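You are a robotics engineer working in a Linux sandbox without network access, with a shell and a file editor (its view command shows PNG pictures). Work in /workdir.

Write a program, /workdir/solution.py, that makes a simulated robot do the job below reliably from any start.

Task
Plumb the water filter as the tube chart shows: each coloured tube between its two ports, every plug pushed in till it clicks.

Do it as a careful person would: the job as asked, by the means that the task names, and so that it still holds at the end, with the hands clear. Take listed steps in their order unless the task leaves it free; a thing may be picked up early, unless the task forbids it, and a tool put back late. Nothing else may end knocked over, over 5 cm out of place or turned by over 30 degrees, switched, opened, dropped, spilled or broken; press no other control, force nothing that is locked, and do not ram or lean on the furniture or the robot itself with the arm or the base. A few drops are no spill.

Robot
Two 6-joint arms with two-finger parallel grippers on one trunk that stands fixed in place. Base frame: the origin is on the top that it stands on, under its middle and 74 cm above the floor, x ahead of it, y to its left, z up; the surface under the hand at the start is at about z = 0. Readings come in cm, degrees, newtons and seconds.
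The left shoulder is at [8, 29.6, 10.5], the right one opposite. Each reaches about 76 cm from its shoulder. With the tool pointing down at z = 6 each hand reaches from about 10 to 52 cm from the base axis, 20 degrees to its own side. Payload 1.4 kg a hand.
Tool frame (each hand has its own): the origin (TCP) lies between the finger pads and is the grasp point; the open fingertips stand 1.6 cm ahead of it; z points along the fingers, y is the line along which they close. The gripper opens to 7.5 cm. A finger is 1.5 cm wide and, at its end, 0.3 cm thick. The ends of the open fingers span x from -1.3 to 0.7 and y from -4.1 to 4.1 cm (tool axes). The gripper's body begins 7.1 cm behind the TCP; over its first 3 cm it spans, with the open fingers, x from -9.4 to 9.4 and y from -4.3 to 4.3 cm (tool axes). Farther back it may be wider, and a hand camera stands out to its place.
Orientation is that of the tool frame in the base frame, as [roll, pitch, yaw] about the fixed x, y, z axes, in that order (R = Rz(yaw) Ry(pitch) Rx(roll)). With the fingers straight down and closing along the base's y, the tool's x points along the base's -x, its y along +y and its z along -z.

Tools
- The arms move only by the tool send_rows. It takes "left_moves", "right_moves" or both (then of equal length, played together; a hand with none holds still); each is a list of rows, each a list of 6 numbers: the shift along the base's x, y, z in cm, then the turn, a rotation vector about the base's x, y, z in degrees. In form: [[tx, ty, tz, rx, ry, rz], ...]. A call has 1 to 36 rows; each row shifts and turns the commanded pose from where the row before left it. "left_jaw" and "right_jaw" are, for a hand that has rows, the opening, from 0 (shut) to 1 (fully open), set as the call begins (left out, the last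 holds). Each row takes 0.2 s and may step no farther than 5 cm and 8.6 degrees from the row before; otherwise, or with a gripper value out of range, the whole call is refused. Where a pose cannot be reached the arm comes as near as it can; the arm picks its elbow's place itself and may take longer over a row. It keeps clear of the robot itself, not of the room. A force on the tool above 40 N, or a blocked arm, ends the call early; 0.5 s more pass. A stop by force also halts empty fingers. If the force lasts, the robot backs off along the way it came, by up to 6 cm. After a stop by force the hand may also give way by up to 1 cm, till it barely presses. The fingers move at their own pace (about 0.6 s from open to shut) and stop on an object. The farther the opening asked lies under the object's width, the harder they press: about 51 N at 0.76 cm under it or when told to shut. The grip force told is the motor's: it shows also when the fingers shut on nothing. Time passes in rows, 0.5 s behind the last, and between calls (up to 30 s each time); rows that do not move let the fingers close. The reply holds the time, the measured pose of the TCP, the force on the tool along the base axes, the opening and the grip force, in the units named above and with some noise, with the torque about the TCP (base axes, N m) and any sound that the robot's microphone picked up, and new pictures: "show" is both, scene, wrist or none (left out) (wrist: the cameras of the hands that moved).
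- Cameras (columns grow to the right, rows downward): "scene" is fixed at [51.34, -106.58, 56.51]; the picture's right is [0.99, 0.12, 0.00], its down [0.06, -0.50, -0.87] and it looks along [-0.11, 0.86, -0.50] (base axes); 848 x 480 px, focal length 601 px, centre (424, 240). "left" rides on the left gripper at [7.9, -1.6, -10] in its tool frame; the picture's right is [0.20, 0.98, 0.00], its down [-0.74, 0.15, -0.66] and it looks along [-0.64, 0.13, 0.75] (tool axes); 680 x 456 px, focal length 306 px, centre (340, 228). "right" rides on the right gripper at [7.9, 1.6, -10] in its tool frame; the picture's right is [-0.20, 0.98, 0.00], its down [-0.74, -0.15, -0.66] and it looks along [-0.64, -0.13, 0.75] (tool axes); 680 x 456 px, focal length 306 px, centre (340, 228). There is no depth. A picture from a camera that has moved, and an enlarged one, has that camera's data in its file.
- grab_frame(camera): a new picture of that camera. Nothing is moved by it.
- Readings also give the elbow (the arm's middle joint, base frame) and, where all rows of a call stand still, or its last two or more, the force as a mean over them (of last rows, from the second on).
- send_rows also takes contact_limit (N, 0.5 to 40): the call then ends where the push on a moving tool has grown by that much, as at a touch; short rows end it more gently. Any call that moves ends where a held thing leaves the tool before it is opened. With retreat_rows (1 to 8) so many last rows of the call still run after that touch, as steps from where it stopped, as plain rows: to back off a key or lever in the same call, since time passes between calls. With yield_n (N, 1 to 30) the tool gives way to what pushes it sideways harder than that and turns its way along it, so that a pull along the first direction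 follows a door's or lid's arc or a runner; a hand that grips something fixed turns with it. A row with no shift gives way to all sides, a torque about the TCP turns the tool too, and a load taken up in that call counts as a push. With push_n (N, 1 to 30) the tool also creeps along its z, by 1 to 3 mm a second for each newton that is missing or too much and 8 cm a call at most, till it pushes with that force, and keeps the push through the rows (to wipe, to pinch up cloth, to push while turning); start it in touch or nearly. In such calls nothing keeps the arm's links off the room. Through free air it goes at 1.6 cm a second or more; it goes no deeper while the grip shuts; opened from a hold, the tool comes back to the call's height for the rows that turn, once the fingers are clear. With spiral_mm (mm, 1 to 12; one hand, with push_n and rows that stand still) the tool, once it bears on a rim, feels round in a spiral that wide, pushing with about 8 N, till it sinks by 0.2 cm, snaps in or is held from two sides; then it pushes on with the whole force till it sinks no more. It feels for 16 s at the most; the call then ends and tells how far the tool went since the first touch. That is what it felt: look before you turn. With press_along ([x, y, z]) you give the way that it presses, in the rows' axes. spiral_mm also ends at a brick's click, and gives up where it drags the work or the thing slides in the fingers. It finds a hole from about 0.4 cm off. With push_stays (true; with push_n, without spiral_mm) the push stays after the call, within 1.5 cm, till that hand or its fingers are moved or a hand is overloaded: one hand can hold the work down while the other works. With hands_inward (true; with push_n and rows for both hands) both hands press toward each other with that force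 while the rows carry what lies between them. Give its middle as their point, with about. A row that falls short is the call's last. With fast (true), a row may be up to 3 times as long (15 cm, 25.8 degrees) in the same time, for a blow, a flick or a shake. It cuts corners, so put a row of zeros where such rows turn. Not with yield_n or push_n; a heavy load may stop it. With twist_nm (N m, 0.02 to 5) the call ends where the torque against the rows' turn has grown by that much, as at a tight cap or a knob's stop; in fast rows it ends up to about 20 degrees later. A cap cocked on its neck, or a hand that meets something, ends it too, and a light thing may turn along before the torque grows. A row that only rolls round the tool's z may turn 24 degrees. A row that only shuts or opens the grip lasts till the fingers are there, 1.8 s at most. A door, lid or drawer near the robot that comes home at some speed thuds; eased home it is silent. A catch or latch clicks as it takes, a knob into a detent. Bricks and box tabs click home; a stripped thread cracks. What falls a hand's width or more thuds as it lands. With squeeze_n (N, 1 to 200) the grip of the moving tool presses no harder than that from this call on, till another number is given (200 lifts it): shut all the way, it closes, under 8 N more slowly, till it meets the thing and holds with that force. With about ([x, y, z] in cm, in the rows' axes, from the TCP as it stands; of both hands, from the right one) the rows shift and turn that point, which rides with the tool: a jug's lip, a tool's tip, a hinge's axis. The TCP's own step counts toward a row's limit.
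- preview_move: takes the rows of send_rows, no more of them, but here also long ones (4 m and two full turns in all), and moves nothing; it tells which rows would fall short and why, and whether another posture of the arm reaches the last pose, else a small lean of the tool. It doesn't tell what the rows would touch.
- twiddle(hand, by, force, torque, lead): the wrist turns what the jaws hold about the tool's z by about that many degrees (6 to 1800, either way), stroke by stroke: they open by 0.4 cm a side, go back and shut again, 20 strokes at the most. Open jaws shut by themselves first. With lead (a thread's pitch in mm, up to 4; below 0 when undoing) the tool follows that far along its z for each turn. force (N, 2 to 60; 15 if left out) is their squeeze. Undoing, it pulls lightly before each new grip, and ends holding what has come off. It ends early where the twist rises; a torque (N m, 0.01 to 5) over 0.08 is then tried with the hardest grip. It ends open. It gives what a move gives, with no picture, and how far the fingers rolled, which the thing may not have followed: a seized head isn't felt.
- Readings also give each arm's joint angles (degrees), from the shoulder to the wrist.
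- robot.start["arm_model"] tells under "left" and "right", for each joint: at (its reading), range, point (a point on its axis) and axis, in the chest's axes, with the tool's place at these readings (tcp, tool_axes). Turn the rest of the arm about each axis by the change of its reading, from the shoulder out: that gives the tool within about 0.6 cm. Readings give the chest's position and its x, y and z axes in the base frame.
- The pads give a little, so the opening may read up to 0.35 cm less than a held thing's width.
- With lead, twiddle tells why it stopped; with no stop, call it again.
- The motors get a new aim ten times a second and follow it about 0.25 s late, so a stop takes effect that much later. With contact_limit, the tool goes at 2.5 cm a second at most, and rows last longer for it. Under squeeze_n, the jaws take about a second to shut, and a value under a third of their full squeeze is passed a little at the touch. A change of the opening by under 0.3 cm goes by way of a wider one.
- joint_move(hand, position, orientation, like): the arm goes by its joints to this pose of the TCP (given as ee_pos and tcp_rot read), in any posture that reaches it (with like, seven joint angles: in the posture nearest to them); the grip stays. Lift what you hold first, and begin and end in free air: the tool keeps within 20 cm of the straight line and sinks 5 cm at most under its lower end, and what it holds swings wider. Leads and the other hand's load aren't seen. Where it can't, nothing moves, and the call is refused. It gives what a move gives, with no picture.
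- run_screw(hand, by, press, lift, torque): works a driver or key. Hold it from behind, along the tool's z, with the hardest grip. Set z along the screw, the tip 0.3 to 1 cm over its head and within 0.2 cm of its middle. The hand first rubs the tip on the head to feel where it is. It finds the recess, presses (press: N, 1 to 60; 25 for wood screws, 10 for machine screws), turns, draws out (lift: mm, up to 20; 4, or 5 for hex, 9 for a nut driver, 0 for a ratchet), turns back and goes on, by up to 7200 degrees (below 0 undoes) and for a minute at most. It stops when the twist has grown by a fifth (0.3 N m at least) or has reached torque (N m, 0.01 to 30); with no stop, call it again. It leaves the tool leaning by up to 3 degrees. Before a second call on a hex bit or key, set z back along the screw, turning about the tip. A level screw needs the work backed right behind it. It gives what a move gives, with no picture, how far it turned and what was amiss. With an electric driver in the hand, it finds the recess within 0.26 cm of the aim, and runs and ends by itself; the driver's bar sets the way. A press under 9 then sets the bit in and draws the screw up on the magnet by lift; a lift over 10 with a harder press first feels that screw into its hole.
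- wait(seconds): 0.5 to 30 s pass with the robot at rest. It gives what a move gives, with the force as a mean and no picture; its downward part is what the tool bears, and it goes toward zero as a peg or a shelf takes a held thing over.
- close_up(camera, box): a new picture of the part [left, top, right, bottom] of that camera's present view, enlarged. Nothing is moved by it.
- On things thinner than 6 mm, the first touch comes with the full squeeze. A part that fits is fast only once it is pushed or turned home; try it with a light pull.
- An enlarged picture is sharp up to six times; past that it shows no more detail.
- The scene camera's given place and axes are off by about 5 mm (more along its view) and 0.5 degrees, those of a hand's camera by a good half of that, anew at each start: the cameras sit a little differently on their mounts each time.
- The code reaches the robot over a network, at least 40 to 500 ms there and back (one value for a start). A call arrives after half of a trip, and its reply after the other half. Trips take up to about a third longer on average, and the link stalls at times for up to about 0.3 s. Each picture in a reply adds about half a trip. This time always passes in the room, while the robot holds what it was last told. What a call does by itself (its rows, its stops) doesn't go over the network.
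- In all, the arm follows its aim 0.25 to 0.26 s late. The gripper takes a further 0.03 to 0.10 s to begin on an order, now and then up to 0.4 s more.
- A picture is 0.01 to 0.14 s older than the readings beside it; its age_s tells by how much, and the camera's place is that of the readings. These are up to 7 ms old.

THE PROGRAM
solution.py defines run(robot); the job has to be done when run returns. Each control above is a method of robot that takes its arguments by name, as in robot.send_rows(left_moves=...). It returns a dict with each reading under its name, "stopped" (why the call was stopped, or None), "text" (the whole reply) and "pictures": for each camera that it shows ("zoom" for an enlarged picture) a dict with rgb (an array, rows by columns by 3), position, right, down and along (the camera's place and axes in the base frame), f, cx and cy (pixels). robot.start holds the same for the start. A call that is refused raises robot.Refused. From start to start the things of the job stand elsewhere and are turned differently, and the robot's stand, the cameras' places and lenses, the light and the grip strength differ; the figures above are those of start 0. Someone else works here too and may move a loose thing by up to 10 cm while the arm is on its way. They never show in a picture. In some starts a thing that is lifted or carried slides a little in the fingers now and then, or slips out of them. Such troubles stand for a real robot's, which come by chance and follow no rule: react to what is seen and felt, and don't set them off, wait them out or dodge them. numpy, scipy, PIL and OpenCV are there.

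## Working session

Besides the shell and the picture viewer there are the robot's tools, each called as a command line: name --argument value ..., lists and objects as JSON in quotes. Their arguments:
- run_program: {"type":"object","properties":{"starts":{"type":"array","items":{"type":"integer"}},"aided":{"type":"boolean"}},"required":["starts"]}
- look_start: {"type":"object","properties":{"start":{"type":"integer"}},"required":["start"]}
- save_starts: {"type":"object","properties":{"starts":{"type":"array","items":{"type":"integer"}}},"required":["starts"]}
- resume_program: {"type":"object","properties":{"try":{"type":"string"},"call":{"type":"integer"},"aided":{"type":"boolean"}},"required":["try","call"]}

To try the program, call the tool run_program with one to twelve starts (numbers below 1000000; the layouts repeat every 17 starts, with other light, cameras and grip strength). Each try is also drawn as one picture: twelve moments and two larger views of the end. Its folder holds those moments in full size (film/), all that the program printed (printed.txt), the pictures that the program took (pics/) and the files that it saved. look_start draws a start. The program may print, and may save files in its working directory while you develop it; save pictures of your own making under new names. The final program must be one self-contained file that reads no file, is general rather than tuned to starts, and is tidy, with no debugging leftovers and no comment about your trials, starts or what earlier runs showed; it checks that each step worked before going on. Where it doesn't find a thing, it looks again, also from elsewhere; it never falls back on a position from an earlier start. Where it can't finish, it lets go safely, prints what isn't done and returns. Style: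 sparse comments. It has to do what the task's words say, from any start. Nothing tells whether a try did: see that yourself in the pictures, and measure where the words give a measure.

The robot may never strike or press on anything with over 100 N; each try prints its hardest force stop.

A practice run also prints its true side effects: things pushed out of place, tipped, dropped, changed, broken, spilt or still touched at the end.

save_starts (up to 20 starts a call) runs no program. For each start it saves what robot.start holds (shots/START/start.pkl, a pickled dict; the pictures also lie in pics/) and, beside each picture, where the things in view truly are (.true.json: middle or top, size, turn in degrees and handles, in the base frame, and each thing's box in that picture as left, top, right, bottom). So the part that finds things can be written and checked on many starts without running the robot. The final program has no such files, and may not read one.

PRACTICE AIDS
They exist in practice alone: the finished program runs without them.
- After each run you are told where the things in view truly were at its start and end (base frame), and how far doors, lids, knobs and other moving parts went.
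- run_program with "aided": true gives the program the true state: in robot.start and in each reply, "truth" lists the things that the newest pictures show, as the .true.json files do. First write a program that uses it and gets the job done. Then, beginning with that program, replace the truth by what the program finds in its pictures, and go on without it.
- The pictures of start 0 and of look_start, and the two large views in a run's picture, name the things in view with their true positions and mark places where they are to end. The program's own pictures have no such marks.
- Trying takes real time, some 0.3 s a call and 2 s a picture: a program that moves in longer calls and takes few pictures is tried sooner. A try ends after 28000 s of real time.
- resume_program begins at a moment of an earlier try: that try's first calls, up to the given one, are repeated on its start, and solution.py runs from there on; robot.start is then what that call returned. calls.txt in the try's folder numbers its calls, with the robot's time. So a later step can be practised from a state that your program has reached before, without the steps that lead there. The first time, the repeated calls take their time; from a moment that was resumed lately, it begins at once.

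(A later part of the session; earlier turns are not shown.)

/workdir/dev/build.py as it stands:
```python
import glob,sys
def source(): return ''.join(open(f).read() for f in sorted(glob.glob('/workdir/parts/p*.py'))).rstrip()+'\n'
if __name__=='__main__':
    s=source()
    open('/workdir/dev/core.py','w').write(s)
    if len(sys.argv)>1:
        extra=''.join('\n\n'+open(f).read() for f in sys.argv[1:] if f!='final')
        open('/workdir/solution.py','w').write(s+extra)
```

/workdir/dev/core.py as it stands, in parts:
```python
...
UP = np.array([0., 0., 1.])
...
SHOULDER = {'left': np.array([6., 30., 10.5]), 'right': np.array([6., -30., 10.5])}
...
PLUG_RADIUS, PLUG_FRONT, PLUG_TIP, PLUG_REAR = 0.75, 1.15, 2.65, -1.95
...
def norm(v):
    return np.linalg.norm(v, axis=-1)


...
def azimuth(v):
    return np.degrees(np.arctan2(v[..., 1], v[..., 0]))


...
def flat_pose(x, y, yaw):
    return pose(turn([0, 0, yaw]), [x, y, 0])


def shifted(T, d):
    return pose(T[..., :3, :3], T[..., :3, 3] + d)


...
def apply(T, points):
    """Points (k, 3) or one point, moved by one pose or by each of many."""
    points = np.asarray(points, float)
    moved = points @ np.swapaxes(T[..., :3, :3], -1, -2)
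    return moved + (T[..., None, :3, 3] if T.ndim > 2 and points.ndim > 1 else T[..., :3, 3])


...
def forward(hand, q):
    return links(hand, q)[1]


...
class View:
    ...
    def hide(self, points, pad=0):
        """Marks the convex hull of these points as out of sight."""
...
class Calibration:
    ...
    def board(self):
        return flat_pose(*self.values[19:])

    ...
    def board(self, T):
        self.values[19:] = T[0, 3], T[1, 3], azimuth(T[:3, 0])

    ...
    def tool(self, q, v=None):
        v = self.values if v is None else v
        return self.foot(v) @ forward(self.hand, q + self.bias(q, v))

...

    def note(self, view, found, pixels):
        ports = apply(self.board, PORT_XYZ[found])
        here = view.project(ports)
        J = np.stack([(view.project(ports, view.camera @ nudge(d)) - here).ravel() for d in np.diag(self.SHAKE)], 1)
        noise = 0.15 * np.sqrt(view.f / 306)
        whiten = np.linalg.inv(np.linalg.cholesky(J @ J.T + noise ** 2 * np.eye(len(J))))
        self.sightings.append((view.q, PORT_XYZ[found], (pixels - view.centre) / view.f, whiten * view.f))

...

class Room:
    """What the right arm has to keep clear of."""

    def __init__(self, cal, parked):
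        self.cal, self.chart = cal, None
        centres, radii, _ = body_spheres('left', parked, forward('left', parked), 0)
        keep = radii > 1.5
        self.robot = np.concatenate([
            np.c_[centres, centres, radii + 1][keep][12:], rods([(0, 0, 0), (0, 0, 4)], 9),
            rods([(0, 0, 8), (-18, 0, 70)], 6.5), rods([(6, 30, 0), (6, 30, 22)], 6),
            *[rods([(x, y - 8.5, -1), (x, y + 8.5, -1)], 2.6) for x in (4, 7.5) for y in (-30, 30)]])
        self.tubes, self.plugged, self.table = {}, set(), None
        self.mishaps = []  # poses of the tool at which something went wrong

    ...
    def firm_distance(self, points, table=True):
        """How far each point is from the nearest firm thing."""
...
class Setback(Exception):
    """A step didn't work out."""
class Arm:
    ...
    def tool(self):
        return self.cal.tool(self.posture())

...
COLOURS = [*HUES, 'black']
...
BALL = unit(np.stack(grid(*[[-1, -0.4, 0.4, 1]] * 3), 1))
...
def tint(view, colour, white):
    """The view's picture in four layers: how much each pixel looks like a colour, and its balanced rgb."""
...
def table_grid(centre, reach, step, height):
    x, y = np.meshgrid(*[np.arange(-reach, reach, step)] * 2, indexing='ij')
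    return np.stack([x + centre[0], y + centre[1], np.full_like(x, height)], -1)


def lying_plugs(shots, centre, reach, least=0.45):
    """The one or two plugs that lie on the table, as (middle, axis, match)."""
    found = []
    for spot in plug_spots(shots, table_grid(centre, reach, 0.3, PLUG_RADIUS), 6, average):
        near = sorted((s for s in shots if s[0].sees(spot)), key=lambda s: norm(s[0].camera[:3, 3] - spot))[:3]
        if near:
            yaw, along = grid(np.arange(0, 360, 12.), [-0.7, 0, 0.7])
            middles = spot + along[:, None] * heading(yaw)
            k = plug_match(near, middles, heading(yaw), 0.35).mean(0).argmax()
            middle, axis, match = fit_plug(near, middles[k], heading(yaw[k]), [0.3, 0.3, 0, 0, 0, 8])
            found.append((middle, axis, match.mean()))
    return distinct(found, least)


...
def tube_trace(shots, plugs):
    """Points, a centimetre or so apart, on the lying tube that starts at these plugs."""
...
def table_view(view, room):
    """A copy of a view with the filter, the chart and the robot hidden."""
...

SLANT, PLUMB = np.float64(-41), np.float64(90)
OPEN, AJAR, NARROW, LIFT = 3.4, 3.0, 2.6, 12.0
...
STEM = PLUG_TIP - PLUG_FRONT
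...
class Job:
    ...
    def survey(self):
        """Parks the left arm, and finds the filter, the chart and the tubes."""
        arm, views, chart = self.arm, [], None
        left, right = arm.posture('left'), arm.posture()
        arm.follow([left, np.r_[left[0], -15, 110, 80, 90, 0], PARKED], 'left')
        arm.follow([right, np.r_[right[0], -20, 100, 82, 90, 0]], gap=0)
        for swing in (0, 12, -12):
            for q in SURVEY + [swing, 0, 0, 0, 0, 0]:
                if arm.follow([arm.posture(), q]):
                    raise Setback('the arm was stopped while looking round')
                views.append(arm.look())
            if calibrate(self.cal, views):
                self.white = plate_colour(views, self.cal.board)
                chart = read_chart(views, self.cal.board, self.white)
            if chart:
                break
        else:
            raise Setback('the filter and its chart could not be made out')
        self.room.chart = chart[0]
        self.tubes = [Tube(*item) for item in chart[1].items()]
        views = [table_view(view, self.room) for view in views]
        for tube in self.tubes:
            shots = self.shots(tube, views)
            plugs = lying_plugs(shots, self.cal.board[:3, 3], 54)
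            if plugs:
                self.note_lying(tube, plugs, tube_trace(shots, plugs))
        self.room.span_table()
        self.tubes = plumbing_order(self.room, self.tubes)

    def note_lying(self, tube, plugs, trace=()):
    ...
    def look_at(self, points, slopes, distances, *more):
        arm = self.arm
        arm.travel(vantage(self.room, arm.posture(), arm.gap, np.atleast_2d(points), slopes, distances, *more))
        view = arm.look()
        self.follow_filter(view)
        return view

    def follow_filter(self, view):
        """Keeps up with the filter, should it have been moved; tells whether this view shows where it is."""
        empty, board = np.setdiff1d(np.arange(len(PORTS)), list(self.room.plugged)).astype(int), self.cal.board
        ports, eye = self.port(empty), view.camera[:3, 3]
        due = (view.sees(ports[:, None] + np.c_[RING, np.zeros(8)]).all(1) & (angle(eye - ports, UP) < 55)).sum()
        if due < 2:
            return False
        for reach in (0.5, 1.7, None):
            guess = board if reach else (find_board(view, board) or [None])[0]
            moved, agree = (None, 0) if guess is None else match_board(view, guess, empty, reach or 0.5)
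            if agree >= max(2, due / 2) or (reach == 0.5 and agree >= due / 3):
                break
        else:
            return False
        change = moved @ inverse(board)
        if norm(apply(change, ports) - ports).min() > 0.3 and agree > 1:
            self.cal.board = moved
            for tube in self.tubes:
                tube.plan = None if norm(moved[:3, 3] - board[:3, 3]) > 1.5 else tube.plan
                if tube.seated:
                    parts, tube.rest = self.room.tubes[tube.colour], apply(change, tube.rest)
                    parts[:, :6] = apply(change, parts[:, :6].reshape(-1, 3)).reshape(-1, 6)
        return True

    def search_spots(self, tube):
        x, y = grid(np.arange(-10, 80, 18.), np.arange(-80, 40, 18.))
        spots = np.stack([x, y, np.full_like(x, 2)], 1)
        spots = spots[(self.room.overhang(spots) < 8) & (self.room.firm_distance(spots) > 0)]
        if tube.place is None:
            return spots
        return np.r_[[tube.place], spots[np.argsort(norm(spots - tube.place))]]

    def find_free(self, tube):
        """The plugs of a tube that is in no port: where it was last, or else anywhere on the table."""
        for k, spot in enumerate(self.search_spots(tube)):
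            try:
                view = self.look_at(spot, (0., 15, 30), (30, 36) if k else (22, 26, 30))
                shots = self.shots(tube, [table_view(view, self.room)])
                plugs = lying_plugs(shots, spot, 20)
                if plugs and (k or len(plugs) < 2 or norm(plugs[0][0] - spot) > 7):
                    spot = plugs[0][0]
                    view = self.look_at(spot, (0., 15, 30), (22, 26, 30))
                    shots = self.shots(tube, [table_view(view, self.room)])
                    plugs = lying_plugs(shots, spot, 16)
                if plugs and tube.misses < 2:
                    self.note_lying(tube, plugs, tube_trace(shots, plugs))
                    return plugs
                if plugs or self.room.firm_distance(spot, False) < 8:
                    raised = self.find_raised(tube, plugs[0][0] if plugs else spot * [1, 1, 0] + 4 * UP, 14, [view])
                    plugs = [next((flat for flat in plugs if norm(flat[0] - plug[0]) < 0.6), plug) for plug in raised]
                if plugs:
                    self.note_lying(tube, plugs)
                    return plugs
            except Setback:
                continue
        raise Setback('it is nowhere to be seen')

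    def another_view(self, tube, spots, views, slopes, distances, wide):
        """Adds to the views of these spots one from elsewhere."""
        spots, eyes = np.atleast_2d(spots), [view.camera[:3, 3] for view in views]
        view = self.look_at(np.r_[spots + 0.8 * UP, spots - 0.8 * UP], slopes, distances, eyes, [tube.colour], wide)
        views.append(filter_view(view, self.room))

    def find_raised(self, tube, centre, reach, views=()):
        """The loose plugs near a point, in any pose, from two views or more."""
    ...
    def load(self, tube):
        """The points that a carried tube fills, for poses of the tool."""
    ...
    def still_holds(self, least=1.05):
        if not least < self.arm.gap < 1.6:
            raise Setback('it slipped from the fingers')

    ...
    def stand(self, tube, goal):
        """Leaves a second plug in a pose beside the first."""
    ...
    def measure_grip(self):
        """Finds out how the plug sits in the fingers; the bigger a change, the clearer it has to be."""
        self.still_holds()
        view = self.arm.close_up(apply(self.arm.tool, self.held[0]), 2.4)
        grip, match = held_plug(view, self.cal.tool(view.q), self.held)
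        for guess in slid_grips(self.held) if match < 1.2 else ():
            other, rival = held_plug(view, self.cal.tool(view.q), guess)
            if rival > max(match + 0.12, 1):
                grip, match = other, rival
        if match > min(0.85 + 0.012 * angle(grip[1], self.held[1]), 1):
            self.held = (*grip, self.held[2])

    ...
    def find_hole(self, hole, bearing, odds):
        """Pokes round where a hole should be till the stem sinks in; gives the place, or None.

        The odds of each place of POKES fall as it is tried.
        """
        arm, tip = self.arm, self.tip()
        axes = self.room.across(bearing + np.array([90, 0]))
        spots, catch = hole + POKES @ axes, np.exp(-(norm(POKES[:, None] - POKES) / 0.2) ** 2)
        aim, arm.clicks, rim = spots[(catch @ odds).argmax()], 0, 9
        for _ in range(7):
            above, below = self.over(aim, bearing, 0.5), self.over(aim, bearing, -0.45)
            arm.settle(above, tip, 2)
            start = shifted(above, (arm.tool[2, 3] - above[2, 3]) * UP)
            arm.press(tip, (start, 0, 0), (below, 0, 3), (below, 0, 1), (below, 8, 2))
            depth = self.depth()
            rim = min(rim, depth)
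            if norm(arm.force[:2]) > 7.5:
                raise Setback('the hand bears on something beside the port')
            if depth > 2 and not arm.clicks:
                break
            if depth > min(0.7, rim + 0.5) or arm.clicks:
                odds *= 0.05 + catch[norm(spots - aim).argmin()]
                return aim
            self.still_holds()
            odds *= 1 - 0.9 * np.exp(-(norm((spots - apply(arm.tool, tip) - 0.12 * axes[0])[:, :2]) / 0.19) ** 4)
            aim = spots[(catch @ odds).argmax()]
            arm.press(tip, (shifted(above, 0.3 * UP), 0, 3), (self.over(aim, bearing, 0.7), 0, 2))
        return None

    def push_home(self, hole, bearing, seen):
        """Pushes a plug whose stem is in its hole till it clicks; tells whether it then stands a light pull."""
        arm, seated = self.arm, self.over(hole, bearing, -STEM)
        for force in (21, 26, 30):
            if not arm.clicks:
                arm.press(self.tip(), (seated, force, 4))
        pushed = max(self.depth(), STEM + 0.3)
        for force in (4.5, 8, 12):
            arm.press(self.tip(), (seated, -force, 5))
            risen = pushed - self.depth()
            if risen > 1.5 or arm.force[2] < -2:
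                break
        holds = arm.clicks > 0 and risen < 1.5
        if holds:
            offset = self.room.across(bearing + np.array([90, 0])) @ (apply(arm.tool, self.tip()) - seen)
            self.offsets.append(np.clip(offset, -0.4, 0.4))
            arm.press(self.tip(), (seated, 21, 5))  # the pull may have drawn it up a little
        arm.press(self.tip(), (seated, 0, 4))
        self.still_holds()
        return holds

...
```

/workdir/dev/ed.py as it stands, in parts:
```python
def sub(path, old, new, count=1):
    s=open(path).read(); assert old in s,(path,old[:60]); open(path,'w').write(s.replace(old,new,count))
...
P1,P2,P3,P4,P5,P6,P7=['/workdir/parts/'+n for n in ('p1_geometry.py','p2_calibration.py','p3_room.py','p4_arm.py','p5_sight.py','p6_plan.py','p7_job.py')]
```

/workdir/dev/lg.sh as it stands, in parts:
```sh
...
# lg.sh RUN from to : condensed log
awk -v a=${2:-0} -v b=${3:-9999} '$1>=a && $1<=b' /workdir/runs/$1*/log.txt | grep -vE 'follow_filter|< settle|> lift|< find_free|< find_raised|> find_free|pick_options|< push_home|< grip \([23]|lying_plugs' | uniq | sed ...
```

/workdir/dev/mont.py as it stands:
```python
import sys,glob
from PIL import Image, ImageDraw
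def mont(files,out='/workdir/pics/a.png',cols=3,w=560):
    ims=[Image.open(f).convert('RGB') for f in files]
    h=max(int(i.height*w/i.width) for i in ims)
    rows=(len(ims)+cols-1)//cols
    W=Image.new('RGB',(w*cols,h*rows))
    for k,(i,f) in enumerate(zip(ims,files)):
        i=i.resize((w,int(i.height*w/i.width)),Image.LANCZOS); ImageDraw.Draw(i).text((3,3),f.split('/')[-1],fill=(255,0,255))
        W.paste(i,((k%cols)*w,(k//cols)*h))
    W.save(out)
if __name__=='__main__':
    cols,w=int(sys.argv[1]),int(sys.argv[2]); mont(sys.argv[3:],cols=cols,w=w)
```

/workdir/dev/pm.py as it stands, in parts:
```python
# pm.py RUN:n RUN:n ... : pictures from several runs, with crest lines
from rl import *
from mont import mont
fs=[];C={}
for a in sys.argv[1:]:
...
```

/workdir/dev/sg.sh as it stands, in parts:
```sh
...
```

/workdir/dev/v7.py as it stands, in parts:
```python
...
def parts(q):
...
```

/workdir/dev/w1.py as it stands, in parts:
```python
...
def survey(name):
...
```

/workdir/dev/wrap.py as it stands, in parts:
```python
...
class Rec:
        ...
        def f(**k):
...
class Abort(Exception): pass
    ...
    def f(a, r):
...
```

```bash
cd /workdir/dev; W=200 ./sg.sh 037_start134 30 140 | head -40; echo ...;  W=200 ./sg.sh 037_start134 225 385; sed -n 100,114p ../runs/037_start138/log.txt | cut -c1-200 | tail -5;  W=200 ./sg.sh 037_start133 108 140
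```

```text
31 == step red []
33 > take (red ([33.95 -55.3 0.75] [0.88 0.48 0. ] 1.00) -41.00 0.00 0.00 
35 confirm ([34.12 -55.15 0.75] [0.88 0.47 0. ] [0.74]) | [35.0, -55.4, 0.8]t90 [37.7, -61.3, 0.8]t90
39 < grip (0.00) = 1.31 
41 > seat (red 11 350.00 (3.50 3.90))
42 < sight_hole (red 11) = [45.58 -17.32 6.1 ] off [-0.2 0.16 0. ] 
43 < held_plug = (([-0.41 -0. 1.46] [-0.67 0. 0.74]) 1.58) from [-0.23 -0. 1.49] th -41.0 -> -41.9 [46.2, -22.3, 12.3]t1 [42.1, -21.3, 10.4]t11 
43 > land (red [45.58 -17.32 6.1 ] 350.00 [-0.01 -0.67 -0. ])
45 < hanging_plug = ([41.7 -17.4 9.19] [0.14 -0.01 -0.99] 0.41) [46.7, -18.5, 10.4]t0 [42.7, -17.8, 8.6]t11 
45 < other_plug (red) = [41.7 -17.4 0. ] 
52 < hanging_plug = ([41.32 -17.08 8.17] [0.06 -0.07 -1. ] 0.49) [46.6, -17.8, 7.5]t1 [42.5, -17.5, 8.2]t6 
52 < other_plug (red [41.52 -17.23 8.5 ]) = [41.32 -17.08 0. ] 
53 ! ['heard: snap'] F [0.4, 0.1, 20.7] at [46.13, -18.62, 7.74]
58 == step red [(11)]
62 < hanging_plug = ([41.41 -16.95 8.64] [0.1 -0.08 -0.99] 0.73) [46.6, -17.8, 6.9]t0 [42.5, -17.4, 8.2]t7 
62 second_grasp (2.03 -35.00 180.00 230.00)
65 confirm ([41.56 -17.25 8.67] [0.1 -0.08 -0.99] [0.53]) | [46.6, -17.8, 6.9]t0 [42.5, -17.4, 8.2]t7
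68 < grip (0.00) = 1.33 
69 > seat (red 0 230.00 (1.50 3.00))
70 < sight_hole (red 0) = [31.95 -11.39 6.1 ] off [-0.13 -0.09 0. ] 
71 < held_plug = (([-0.66 0. 1.28] [-0.67 -0. 0.74]) 1.05) from [-0.14 0. 1.29] th -35.1 -> -42.3 [46.5, -17.8, 6.9]t1 [30.5, -9.4, 8.6]t8 
71 < held_plug = (([-1.12 0. 1.33] [-0.79 0. 0.61]) 1.06) from [-0.88 0. 0.68] th -55.1 -> -52.1 [46.5, -17.8, 6.9]t1 [30.5, -9.4, 8.6]t8 
71 < held_plug = (([0.01 -0. 0.99] [-0.8 -0. 0.59]) 0.45) from [0.02 0. 1.31] th -55.1 -> -53.6 [46.5, -17.8, 6.9]t1 [30.5, -9.4, 8.6]t8 
71 < held_plug = (([-0.28 0. 1.99] [-0.34 0. 0.94]) 1.06) from [-0.21 0. 1.15] th -15.1 -> -19.9 [46.5, -17.8, 6.9]t1 [30.5, -9.4, 8.6]t8 
71 < held_plug = (([-0.26 0. 2.22] [-0.25 -0. 0.97]) 1.05) from [0.69 0. 1.79] th -15.1 -> -14.5 [46.5, -17.8, 6.9]t1 [30.5, -9.4, 8.6]t8 
75 ! ['heard: snap'] F [0.5, 0.1, 10.6] at [32.08, -10.66, 10.05]
85 < sight_hole (red 0) = [31.75 -11.24 6.1 ] off [-0.33 0.06 0. ] 
86 < held_plug = (([-1.29 -0. 2.17] [-0.63 -0. 0.77]) 1.25) from [-0.66 0. 1.28] th -42.3 -> -39.3 [45.4, -17.3, 6.9]t2 [31.3, -11.6, 7.0]t8 
87 ! ['heard: pop'] F [0.2, -0.3, -0.7] at [31.22, -11.5, 12.88]
103 < sight_hole (red 0) = [32.09 -10.89 6.1 ] off [0.02 0.4 -0. ] 
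104 < held_plug = (([-1.35 -0. 2.25] [-0.65 0. 0.76]) 1.53) from [-1.29 -0. 2.17] th -39.3 -> -40.5 [45.3, -17.3, 6.9]t2 [28.1, -12.7, 10.0]t2 
120 < sight_hole (red 0) = [32.12 -10.81 6.1 ] off [0.04 0.48 0. ] 
121 < held_plug = (([-1.39 -0. 2.21] [-0.69 0. 0.73]) 1.57) from [-1.35 -0. 2.25] th -40.5 -> -43.5 [45.3, -17.3, 6.9]t2 [28.4, -12.4, 10.5]t3 
131 x seat its plug did not go in
131 > stand (red ([41.41 -16.95 8.64] [0.1 -0.08 -0.99]))
140 == step red [(11)]
...
228 ! ['heard: snap'] F [0.2, -0.8, 20.6] at [45.23, -25.24, 7.62]
233 == step yellow []
235 > take (yellow ([18.89 -44.88 0.75] [0.44 0.9 0. ] 0.94) 90.00 0.00 0.00 
237 confirm ([19.12 -44.82 0.75] [0.46 0.89 0. ] [0.96]) | [15.5, -42.0, 0.8]t90 [20.1, -44.5, 0.8]t90
240 < grip (0.00) = 1.31 
246 == step yellow []
248 > take (yellow ([25.82 -60.08 0.75] [0.97 0.23 0. ] 0.99) -41.00 0.00 0.00 
250 confirm ([26.01 -60.02 0.75] [0.98 0.22 0. ] [0.74]) | [23.2, -51.6, 0.8]t90 [26.9, -60.2, 0.8]t90
253 < grip (0.00) = 1.29 
255 > seat (yellow 2 330.00 (3.50 3.90))
256 < sight_hole (yellow 2) = [27.92 -24.84 6.1 ] off [-0.07 0.37 0. ] 
257 < held_plug = (([-0.38 -0. 1.42] [-0.66 0. 0.75]) 1.40) from [-0.25 -0. 1.53] th -40.8 -> -41.4 [25.2, -27.7, 12.4]t36 [27.1, -29.5, 12.4]t1 
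257 > land (yellow [27.92 -24.84 6.1 ] 330.00 [0.3 1.22 -0. ])
259 < hanging_plug = ([33.75 -22.7 9.99] [-0.03 0.24 -0.97] 0.28) [27.2, -22.1, 11.0]t37 [29.1, -24.0, 11.0]t1 
259 < other_plug (yellow) = [31.99 -25.55 0. ] 
263 < hanging_plug = ([32.16 -24.51 8.2 ] [-0.05 0.29 -0.96] 0.36) [27.0, -23.3, 7.5]t38 [28.8, -25.2, 7.6]t1 
263 < other_plug (yellow [31.82 -25.74 8.5 ]) = [32.16 -24.51 0. ] 
264 ! ['heard: snap'] F [3.1, 3.9, 18.3] at [28.07, -26.34, 7.9]
269 == step yellow [(2)]
273 < hanging_plug = ([29.22 -23.61 6.08] [-0.36 0.29 -0.89] 0.52) [30.0, -23.8, 5.7]t27 [28.8, -25.3, 6.9]t0 
273 second_grasp (-8.24 -40.00 260.00 330.00)
273 > raise_plug
273 second_grasp (-0.45 -40.00 270.00 320.00)
275 confirm ([29.2 -23.5 6.12] [-0.36 0.29 -0.89] [0.48]) | [30.0, -23.8, 5.7]t27 [28.8, -25.3, 6.9]t0
276 ! stopped in row 8 (right hand): limit F [-3.0, -5.3, 3.3] at [30.34, -25.62, 10.95]
278 == step yellow [(2)]
282 < hanging_plug = ([32.79 -21.98 5.24] [-0.13 0.6 -0.79] 0.33) [34.2, -22.0, 4.3]t18 [28.9, -25.2, 7.0]t2 
284 < hanging_plug = ([33.3 -21.49 4.78] [-0.09 0.49 -0.87] 0.30) [34.2, -22.0, 4.3]t18 [28.9, -25.2, 7.0]t2 
288 < hanging_plug = ([31.55 -28.17 5.01] [-0.14 -0.02 -0.99] 0.10) [34.2, -22.0, 4.3]t18 [28.9, -25.2, 7.0]t2 
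292 < hanging_plug = ([33.18 -21.92 4.79] [-0.06 0.45 -0.89] 0.32) [34.2, -22.0, 4.3]t18 [28.9, -25.2, 7.0]t2 
296 < hanging_plug = ([33.41 -21.56 4.86] [-0.12 0.53 -0.84] 0.32) [34.2, -22.0, 4.3]t18 [28.9, -25.2, 7.0]t2 
300 < raised_plugs = (([33.32 -22.19 6.71] [-0.13 -0.23 0.96] 0.54) ([33.39 -21.79 4.91] [-0.28 0.26 -0.93] 0.50)) [34.2, -22.0, 4.3]t18 [28.9, -25.2, 7.0]t2 
302 < raised_plugs = (([33.6 -22.53 6.78] [0.3 -0.38 0.87] 0.53) ([33.35 -21.77 5.02] [-0.24 0.28 -0.93] 0.52)) [34.2, -22.0, 4.3]t18 [28.9, -25.2, 7.0]t2 
302 second_grasp (-8.24 -40.00 290.00 330.00)
302 > raise_plug
302 second_grasp (-9.30 -40.00 50.00 80.00)
307 == step yellow [(2)]
311 < hanging_plug = ([33.42 -22.24 6.07] [0.02 0.42 -0.91] 0.26) [34.2, -22.0, 4.3]t18 [28.9, -25.2, 7.0]t2 
315 < hanging_plug = ([32.08 -22.59 6.84] [-0.11 0.29 -0.95] 0.22) [34.2, -22.0, 4.3]t18 [28.9, -25.2, 7.0]t2 
319 < hanging_plug = ([33.09 -21.84 4.74] [-0. 0.45 -0.89] 0.28) [34.2, -22.0, 4.3]t18 [28.9, -25.2, 7.0]t2 
323 < hanging_plug = ([33.41 -21.54 4.79] [-0.09 0.49 -0.87] 0.31) [34.2, -22.0, 4.3]t18 [28.9, -25.2, 7.0]t2 
327 < raised_plugs = (([33.35 -21.92 4.88] [-0.24 0.2 -0.95] 0.58) ([31.56 -24.55 7.79] [-0.61 -0.15 -0.78] 0.45)) [34.2, -22.0, 4.3]t18 [28.9, -25.2, 7.0]t2 
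329 < raised_plugs = (([33.43 -21.87 4.82] [-0.21 0.23 -0.95] 0.71)) [34.2, -22.0, 4.3]t18 [28.9, -25.2, 7.0]t2 
329 second_grasp (-6.18 -25.00 30.00 330.00)
329 > raise_plug
329 second_grasp (0.41 -35.00 250.00 330.00)
331 confirm ([33.3 -21.65 4.9 ] [-0.21 0.23 -0.95] [0.53]) | [34.2, -22.0, 4.3]t18 [28.9, -25.2, 7.0]t2
336 < grip (0.15) = 0.53 
336 > stand (yellow ([31.75 -25.53 8.5 ] [-0.11 0.18 -0.98]))
342 == step yellow [(2)]
346 < hanging_plug = ([32.62 -27.69 4.76] [-0.17 -0.04 -0.98] 0.53) [33.5, -28.0, 4.2]t14 [28.8, -25.2, 7.0]t1 
346 second_grasp (0.31 -30.00 310.00 330.00)
348 confirm ([32.57 -27.59 4.77] [-0.17 -0.04 -0.98] [0.7]) | [33.5, -28.0, 4.2]t14 [28.8, -25.2, 7.0]t1
349 ! stopped in row 9 (right hand): limit F [0.3, -0.2, 0.3] at [33.35, -29.25, 6.68]
351 == step yellow [(2)]
355 < hanging_plug = ([32.83 -27.59 4.6 ] [-0.19 -0.1 -0.98] 0.66) [33.6, -28.0, 4.3]t13 [28.8, -25.2, 7.0]t1 
355 second_grasp (-0.19 -30.00 300.00 330.00)
357 confirm ([32.75 -27.49 4.6 ] [-0.19 -0.1 -0.98] [0.63]) | [33.6, -28.0, 4.3]t13 [28.8, -25.2, 7.0]t1
359 < grip (0.00) = 1.32 
360 > seat (yellow 9 330.00 (1.50 3.00))
361 < sight_hole (yellow 9) = [45.41 -30.99 6.1 ] off [0.09 -0.24 0. ] 
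362 < held_plug = (([-0.41 0. 2.27] [-0.68 0. 0.73]) 1.49) from [-0.38 -0. 1.98] th -30.5 -> -42.8 [44.0, -33.4, 8.9]t13 [28.9, -25.3, 7.0]t2 
381 ! ['heard: snap'] F [2.3, 0.9, 19.8] at [45.15, -32.79, 8.32]
  88  217  > lift (orange)
  89  219      ! stopped in row 8 (right hand): the held thing left the tool; the commanded pose is now the measured one [] F [-0.5, -1.3, 0.1] at [49.38, -0.38, 13.43]
  89  219  x lift the hand was stopped
  89  219  > let_go (orange)
  90  221   < grip (3.00) = 3.01  
109 < grip (0.00) = 1.29 
115 == step orange []
117 > take (orange ([17.41 -14.55 0.75] [-0.05 -1. 0. ] 0.93) -85.00 0.00 40.00 
119 confirm ([17.53 -15.06 0.75] [-0.06 -1. 0. ] [1.04]) | [11.1, -14.4, 0.8]t90 [18.7, -15.6, 0.8]t90
122 < grip (0.00) = 2.52 
122 x take the fingers missed its plug
124 == step orange []
126 > take (orange ([9.96 -14.1 0.75] [-0.25 -0.97 0. ] 1.03) 90.00 0.00 0.00 
128 confirm ([9.91 -13.9 0.75] [-0.23 -0.97 0. ] [0.95]) | [11.1, -14.4, 0.8]t90 [18.4, -15.6, 0.8]t90
131 < grip (0.00) = 1.33 
137 == step orange []
139 > take (orange ([28.72 3.17 0.75] [0.95 -0.33 0. ] 1.03) -41.00 0.00 0.00 
```

```bash
cd /workdir/dev; export OMP_NUM_THREADS=1 OPENBLAS_NUM_THREADS=1; awk '$1>=68 && $1<=132' ../runs/037_start134/log.txt | grep -v settle | sed -E 's/np.int64//g; s/np.float64//g; s/\[ +/[/g; s/ +/ /g' | cut -c1-150; python3 pm.py 037_start134:65 037_start134:70 037_start134:71 037_start134:85 037_start134:86 037_start134:103
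```

```text
 68 177 < grip (0.00) = 1.33 
 69 180 > seat (red 0 230.00 (1.50 3.00))
 70 180 < sight_hole (red 0) = [31.95 -11.39 6.1 ] off [-0.13 -0.09 0. ] 
 71 180 < held_plug = (([-0.66 0. 1.28] [-0.67 -0. 0.74]) 1.05) from [-0.14 0. 1.29] th -35.1 -> -42.3 [46.5, -17.8, 6.9] y82 t1 [30.5, -9.4, 8.6] y85
 71 180 < held_plug = (([-1.12 0. 1.33] [-0.79 0. 0.61]) 1.06) from [-0.88 0. 0.68] th -55.1 -> -52.1 [46.5, -17.8, 6.9] y82 t1 [30.5, -9.4, 8.6] y85 
 71 180 < held_plug = (([0.01 -0. 0.99] [-0.8 -0. 0.59]) 0.45) from [0.02 0. 1.31] th -55.1 -> -53.6 [46.5, -17.8, 6.9] y82 t1 [30.5, -9.4, 8.6] y85 t
 71 180 < held_plug = (([-0.28 0. 1.99] [-0.34 0. 0.94]) 1.06) from [-0.21 0. 1.15] th -15.1 -> -19.9 [46.5, -17.8, 6.9] y82 t1 [30.5, -9.4, 8.6] y85 
 71 180 < held_plug = (([-0.26 0. 2.22] [-0.25 -0. 0.97]) 1.05) from [0.69 0. 1.79] th -15.1 -> -14.5 [46.5, -17.8, 6.9] y82 t1 [30.5, -9.4, 8.6] y85 
 75 189 ! ['heard: snap'] F [0.5, 0.1, 10.6] at [32.08, -10.66, 10.05]
 75 189 < depth = 0.47 f -0.09 s -0.01 F [-0.52, 0.01, 11.98] T [-0.08, 0.09, 0.0] w 1.32
 75 189 < depth = 0.47 f -0.09 s -0.01 F [-0.52, 0.01, 11.98] T [-0.08, 0.09, 0.0] w 1.32
 76 191 < depth = 0.20 f 0.13 s 0.02 F [-2.84, 1.32, 3.51] T [-0.08, 0.21, -0.06] w 1.32
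 77 193 < push_home = False [-0.1 0.05] 
 77 193 < depth = 0.30 f 0.12 s 0.02 F [-2.85, 1.96, 7.92] T [-0.06, 0.15, 0.0] w 1.32
 79 195 < follow_filter = True [37.6 -28.87 1.63] 
 81 197 < follow_filter = False [37.6 -28.87 1.63] 
 83 199 < follow_filter = True [37.6 -28.87 1.63] 
 85 201 < follow_filter = False [37.6 -28.87 1.63] 
 85 201 < sight_hole (red 0) = [31.75 -11.24 6.1 ] off [-0.33 0.06 0. ] 
 86 201 < held_plug = (([-1.29 -0. 2.17] [-0.63 -0. 0.77]) 1.25) from [-0.66 0. 1.28] th -42.3 -> -39.3 [45.4, -17.3, 6.9] y84 t2 [31.3, -11.6, 7.0] y
 87 204 ! ['heard: pop'] F [0.2, -0.3, -0.7] at [31.22, -11.5, 12.88]
 90 209 < depth = 1.42 f -0.50 s -0.40 F [0.98, 0.81, 6.39] T [0.0, 0.01, 0.0] w 1.32
 93 215 < depth = 2.27 f -0.70 s -0.25 F [2.78, 0.55, 29.73] T [-0.11, 0.05, -0.04] w 1.32
 94 217 < depth = 0.33 f 0.75 s -0.37 F [0.18, -0.04, -0.54] T [0.01, 0.05, 0.04] w 1.32
 95 219 < push_home = False [-0.1 0.05] 
 95 219 < depth = 1.28 f 0.21 s -0.19 F [0.55, 1.18, 1.73] T [0.04, 0.05, 0.03] w 1.32
 97 221 < follow_filter = False [37.6 -28.87 1.63] 
 99 223 < follow_filter = True [37.6 -28.87 1.63] 
 101 226 < follow_filter = True [37.6 -28.87 1.63] 
 103 228 < follow_filter = True [37.6 -28.87 1.63] 
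 103 228 < sight_hole (red 0) = [32.09 -10.89 6.1 ] off [0.02 0.4 -0. ] [0.7s]
 104 228 < held_plug = (([-1.35 -0. 2.25] [-0.65 0. 0.76]) 1.53) from [-1.29 -0. 2.17] th -39.3 -> -40.5 [45.3, -17.3, 6.9] y84 t2 [28.1, -12.7, 10.0]
 107 235 < depth = 1.54 f -0.53 s -0.07 F [1.01, 0.11, 6.28] T [-0.02, -0.01, 0.0] w 1.32
 110 240 < depth = 2.22 f -0.66 s 0.07 F [2.22, 0.74, 28.72] T [-0.16, -0.04, -0.07] w 1.32
 111 243 < depth = 0.18 f 1.08 s -0.33 F [0.59, 2.09, -0.72] T [0.02, 0.06, -0.06] w 1.32
 112 244 < push_home = False [-0.1 0.05] 
 112 244 < depth = 1.32 f 0.27 s -0.11 F [0.27, -0.71, 0.47] T [-0.02, 0.0, -0.01] w 1.32
 114 247 < follow_filter = True [37.6 -28.87 1.63] 
 116 249 < follow_filter = True [37.6 -28.87 1.63] 
 118 251 < follow_filter = True [37.6 -28.87 1.63] 
 120 254 < follow_filter = True [37.6 -28.87 1.63] 
 120 254 < sight_hole (red 0) = [32.12 -10.81 6.1 ] off [0.04 0.48 0. ] [0.8s]
 121 254 < held_plug = (([-1.39 -0. 2.21] [-0.69 0. 0.73]) 1.57) from [-1.35 -0. 2.25] th -40.5 -> -43.5 [45.3, -17.3, 6.9] y84 t2 [28.4, -12.4, 10.5]
 125 262 < depth = 1.54 f -0.68 s -0.05 F [0.51, -1.1, 4.81] T [0.01, 0.03, -0.05] w 1.32
 128 268 < depth = 2.36 f -0.82 s 0.08 F [2.12, -0.24, 27.95] T [-0.13, 0.06, 0.0] w 1.32
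 129 270 < depth = 0.00 f 0.93 s -0.51 F [0.04, 1.72, -1.02] T [0.03, 0.0, 0.0] w 1.32
 130 272 < push_home = False [-0.1 0.05] 
 130 272 < depth = 1.20 f 0.25 s -0.14 F [-0.36, -1.54, 0.35] T [0.02, -0.03, -0.02] w 1.32
 131 274 x seat its plug did not go in
 131 274 > let_go (red)
 131 274 > stand (red ([41.41 -16.95 8.64] [0.1 -0.08 -0.99]))
```

View /workdir/pics/a.png

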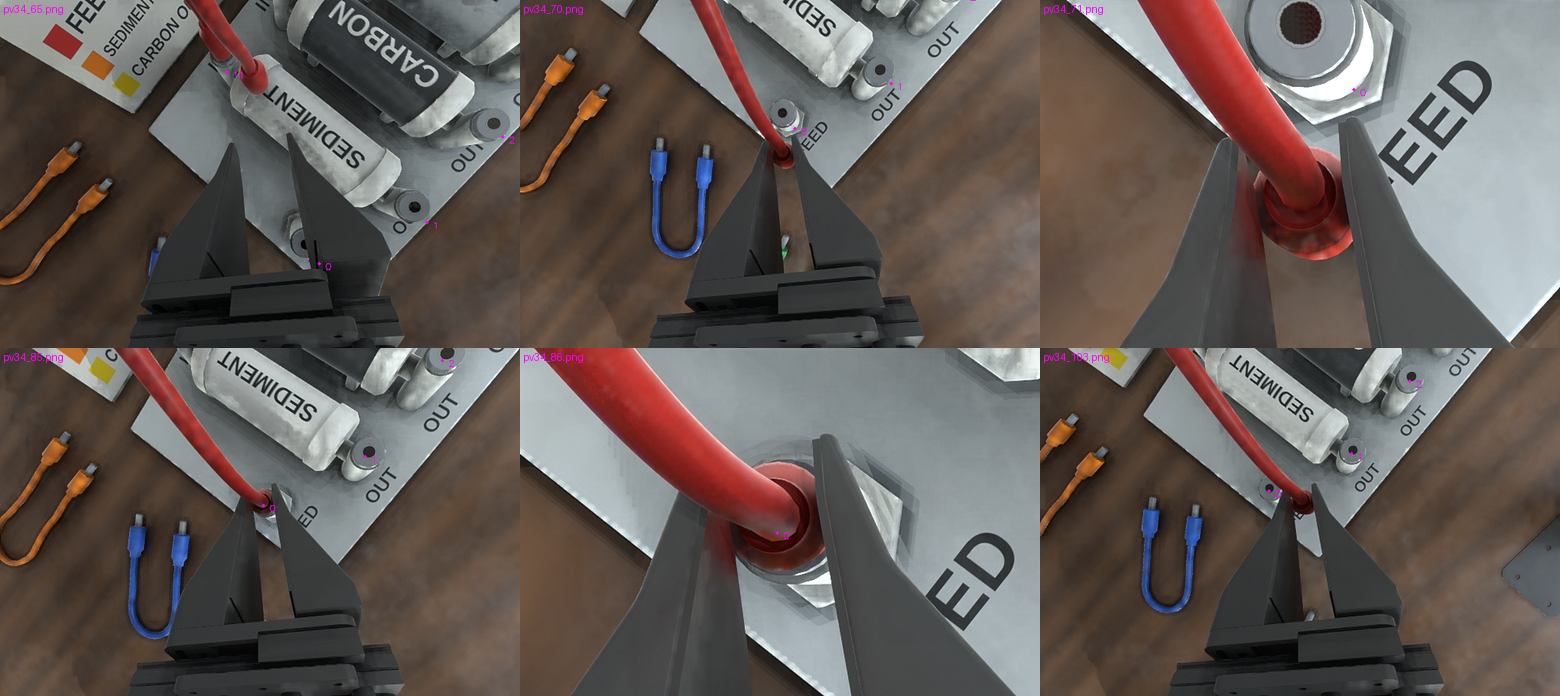

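```bash
cd /workdir/dev; cp -r ../parts parts_v6; cat ed.py; cat > e14a.py <<'EOF'
from ed import *
sub(P2,'''    def note(self, view, found, pixels):
''','''    def stand(self):
        """The pose of the robot's stand; the readings err least for fingertips that point down straight ahead."""
        q, (x, y, _) = np.array([0., 25, 73, 82, 90, 0]), SHOULDER[self.hand]
        tip = self.tool(q)[:3, 3] - SHOULDER[self.hand]
        return flat_pose(x, y, azimuth(tip)) @ flat_pose(tip[0] - forward(self.hand, q)[0, 3], -y, 0)

    def note(self, view, found, pixels):
''')
sub(P3,'''class Room:
''','''def move_rods(T, parts):
    parts[:, :6] = apply(T, parts[:, :6].reshape(-1, 3)).reshape(-1, 6)


class Room:
''')
sub(P3,"for x in (4, 7.5) for y","for x in (4, 8) for y")
sub(P5,"table_grid(centre, reach, 0.3, PLUG_RADIUS), 6, average)","table_grid(centre, reach, 0.3, PLUG_RADIUS), 3 + reach // 5, average)")
sub(P7,"POKES = ","CLEAR = 0.55  # the match from which on a plug is not mistaken for anything else\nPOKES = ")
sub(P7,'''        self.room.chart = chart[0]
''','''        self.room.chart = chart[0]
        move_rods(self.cal.stand(), self.room.robot)
''')
sub(P7,"self.cal.board[:3, 3], 54)","self.cal.board[:3, 3], 54, CLEAR)")
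sub(P7,'''                    parts, tube.rest = self.room.tubes[tube.colour], apply(change, tube.rest)
                    parts[:, :6] = apply(change, parts[:, :6].reshape(-1, 3)).reshape(-1, 6)
''','''                    tube.rest = apply(change, tube.rest)
                    move_rods(change, self.room.tubes[tube.colour])
''')
s=open(P7).read(); a=s.index("    def find_free("); b=s.index("    def another_view(")
s=s[:a]+'''    def plugs_near(self, tube, spot, expected):
        """The plugs of a free tube round a spot on the table, and points on the tube if it lies flat."""
        view = self.look_at(spot, (0., 15, 30), (22, 26, 30) if expected else (30, 36))
        shots = self.shots(tube, [table_view(view, self.room)])
        plugs = lying_plugs(shots, spot, 20)
        if plugs and (not expected or len(plugs) < 2 or norm(plugs[0][0] - spot) > 7):
            spot = plugs[0][0]
            view = self.look_at(spot, (0., 15, 30), (22, 26, 30))
            shots = self.shots(tube, [table_view(view, self.room)])
            plugs = lying_plugs(shots, spot, 16)
        if plugs and tube.misses < 2:
            return plugs, tube_trace(shots, plugs)
        if plugs or self.room.firm_distance(spot, False) < 8:
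            raised = self.find_raised(tube, plugs[0][0] if plugs else spot * [1, 1, 0] + 4 * UP, 14, [view])
            plugs = [next((flat for flat in plugs if norm(flat[0] - plug[0]) < 0.6), plug) for plug in raised]
        return plugs, ()

    def find_free(self, tube):
        """The plugs of a tube that is in no port: where it was last, or else where they are seen best."""
        best = 0, [], ()
        for k, spot in enumerate(self.search_spots(tube)):
            expected = k == 0 and tube.place is not None
            try:
                plugs, trace = self.plugs_near(tube, spot, expected)
            except Setback:
                continue
            if plugs and plugs[0][2] > best[0]:
                best = plugs[0][2], plugs, trace
                if best[0] > CLEAR or (expected and tube.misses != 3):
                    break
        if not best[1]:
            raise Setback('it is nowhere to be seen')
        self.note_lying(tube, *best[1:])
        return best[1]

'''+s[b:]; open(P7,'w').write(s)
sub(P7,'''            depth = self.depth()
            rim = min(rim, depth)
''','''            self.still_holds()
            depth = self.depth()
            rim = min(rim, depth)
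''')
sub(P7,'''                return aim
            self.still_holds()
''','''                return aim
''')
sub(P7,'''        pushed = max(self.depth(), STEM + 0.3)
''','''        pushed = self.depth()
        seated = shifted(seated, max(STEM + 0.3 - pushed, 0) * UP)  # it may stick out farther than it seemed to
''')
EOF
python3 e14a.py; python3 build.py; awk 'length>120' core.py
cat > w6.py <<'EOF'
from w1 import *
W={n:x for n,x,_ in pickle.load(open('w4.pkl','rb'))}
for name in sys.argv[1:]:
    R,S,room,views=survey(name); x=W[name]; T=room.cal.stand()
    pts=np.array([(6,-30,0),(0,0,0),(6,30,0.)]); r=pts-SHOULDER['right']; true=pts[:,:2]+x[:2]+x[2]*np.c_[-r[:,1],r[:,0]]
    move_rods(T,room.robot)
    tv=[table_view(v,room) for v in views]; out=''
    for c in COLOURS:
        P=lying_plugs([(v,tint(v,c,R.white)) for v in tv],room.cal.board[:3,3],54,CLEAR); out+=' %s %s'%(c[:3],'/'.join('%.2f'%p[2] for p in P))
    shots=[(v,tint(v,'black',R.white)) for v in tv]
    for v,l in shots:
        v.hide(np.concatenate([p[0]-k*p[1]+3*BALL for p in P for k in (-2,16)])); l[v.hidden>0]=np.nan
    F=lying_plugs(shots,room.cal.board[:3,3],54,.2)
    print(name,'err',norm(apply(T,pts)[:,:2]-true),out,'false',[(f[0][:2],round(float(f[2]),2)) for f in F[:1]],flush=True)
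EOF
export OMP_NUM_THREADS=1 OPENBLAS_NUM_THREADS=1; time python3 w6.py $(cd ../runs; ls -d 037_* 036_* 033_start7[2345])
```

```text
def sub(path, old, new, count=1):
    s=open(path).read(); assert old in s,(path,old[:60]); open(path,'w').write(s.replace(old,new,count))
def cut(path, a, b, new):
    s=open(path).read(); i=s.index(a); j=s.index(b,i) if b else len(s); open(path,'w').write(s[:i]+new+s[j:])
P1,P2,P3,P4,P5,P6,P7=['/workdir/parts/'+n for n in ('p1_geometry.py','p2_calibration.py','p3_room.py','p4_arm.py','p5_sight.py','p6_plan.py','p7_job.py')]Traceback (most recent call last):
  File "/workdir/dev/w6.py", line 4, in <module>
    R,S,room,views=survey(name); x=W[name]; T=room.cal.stand()
                   ~~~~~~^^^^^^
  File "/workdir/dev/w1.py", line 9, in survey
    v=R.view(k); v.camera=cal.tool(v.q)@cal.mount; views.append(v)
  File "/workdir/dev/rl.py", line 18, in view
    d=s.vs[n]; v=View.__new__(View); vars(v).update(d[2]); v.rgb=cv2.imread(s.files[n])[...,::-1].copy(); v.hidden=np.zeros(v.rgb.shape[:2],np.uint8); v.tool=d[3]; v.truth=d[5]
                                                                            ~~~~~~~^^^
KeyError: 4

real	0m0.733s
user	0m0.583s
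sys	0m0.115s
```

```bash
cd /workdir/dev; export OMP_NUM_THREADS=1 OPENBLAS_NUM_THREADS=1; for d in ../runs/03[1-7]_*; do echo -n "$(basename $d):$(ls $d/pics 2>/dev/null| wc -l) "; done; echo; df -h /workdir | tail -1; time python3 w6.py $(cd ../runs; ls -d 037_*)
```

```text
031_start51:0 031_start52:0 031_start55:0 031_start57:0 031_start58:0 031_start59:0 031_start60:0 031_start61:0 031_start62:0 031_start65:0 031_start66:0 031_start67:0 032_start67:0 033_start68:0 033_start70:0 033_start71:0 033_start72:0 033_start73:0 033_start74:0 033_start75:0 033_start80:0 033_start81:0 033_start82:0 033_start83:0 033_start84:0 034_start70:54 034_start71:170 034_start74:48 034_start75:182 034_start80:90 034_start83:86 035_start85:206 035_start86:196 035_start87:182 035_start88:228 035_start89:186 035_start90:188 035_start91:182 035_start92:194 035_start93:206 035_start94:212 035_start95:206 035_start96:198 036_start100:186 036_start101:186 036_start102:184 036_start105:198 036_start114:194 036_start115:206 036_start116:216 036_start117:222 036_start118:188 036_start97:186 036_start98:206 036_start99:188 037_start131:182 037_start132:192 037_start133:192 037_start134:310 037_start135:370 037_start136:186 037_start137:186 037_start138:190 037_start139:194 037_start140:188 037_start142:200 037_start143:254 
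/dev/vda        252G  9.2G   72G  12% /
037_start131 err [0.46 0.67 0.91]  red 0.88/0.86 ora 0.94/0.92 yel 0.91/0.88 gre 0.78/0.76 blu 0.88/0.85 bla 0.62/0.62 false [(array([ -1.05, -32.18]), 0.47)]
037_start132 err [0.07 0.1  0.25]  red 0.84/0.81 ora 0.89/0.76 yel 0.83/0.80 gre 0.82/0.77 blu 0.84/0.80 bla 0.63/0.62 false [(array([  4.19, -32.92]), 0.54)]
037_start133 err [0.21 0.21 0.22]  red 0.82/0.78 ora 0.93/0.92 yel 0.96/0.91 gre 0.86/0.84 blu 0.91/0.91 bla 0.67/0.66 false [(array([-18.65,   4.62]), 0.45)]
037_start134 err [0.12 0.14 0.15]  red 0.86/0.83 ora 0.89/0.88 yel 0.91/0.91 gre 0.78/0.75 blu 0.89/0.89 bla 0.65/0.63 false [(array([-16.65,   7.23]), 0.45)]
037_start135 err [0.11 0.23 0.39]  red 0.92/0.83 ora 0.89/0.82 yel 0.94/0.89 gre 0.78/0.71 blu 0.84/0.83 bla 0.67/0.64 false [(array([ -1.14, -31.77]), 0.45)]
037_start136 err [0.37 0.34 0.44]  red 0.87/0.84 ora 0.90/0.82 yel 0.82/0.82 gre 0.66/0.65 blu 0.88/0.79 bla 0.60/0.58 false [(array([  0.44, -30.01]), 0.49)]
037_start137 err [0.25 0.17 0.31]  red 0.85/0.81 ora 0.92/0.83 yel 0.96/0.88 gre 0.83/0.76 blu 0.87/0.87 bla 0.63/0.59 false [(array([  3.62, -33.85]), 0.5)]
037_start138 err [0.31 0.38 0.46]  red 0.82/0.73 ora 0.87/0.86 yel 0.93/0.88 gre 0.83/0.82 blu 0.84/0.82 bla 0.62/0.62 false [(array([  2.5 , -29.82]), 0.48)]
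037_start139 err [0.29 0.37 0.45]  red 0.88/0.87 ora 0.90/0.75 yel 0.86/0.84 gre 0.79/0.68 blu 0.89/0.88 bla 0.64/0.61 false [(array([  0.59, -32.05]), 0.47)]
037_start140 err [0.31 0.51 0.71]  red 0.82/0.82 ora 0.90/0.80 yel 0.94/0.87 gre 0.80/0.73 blu 0.88/0.84 bla 0.68/0.67 false [(array([ -0.43, -27.28]), 0.5)]
037_start142 err [0.16 0.25 0.33]  red 0.85/0.83 ora 0.97/0.96 yel 0.72/0.62 gre 0.87 blu 0.95/0.92 bla 0.64/0.60 false [(array([  3.1 , -28.12]), 0.52)]
037_start143 err [0.23 0.35 0.46]  red 0.90/0.87 ora 0.98/0.92 yel 0.87/0.78 gre 0.78 blu 0.92/0.89 bla 0.65/0.64 false [(array([  3.39, -32.92]), 0.54)]
real	2m6.370s
user	2m4.491s
sys	0m0.938s
```

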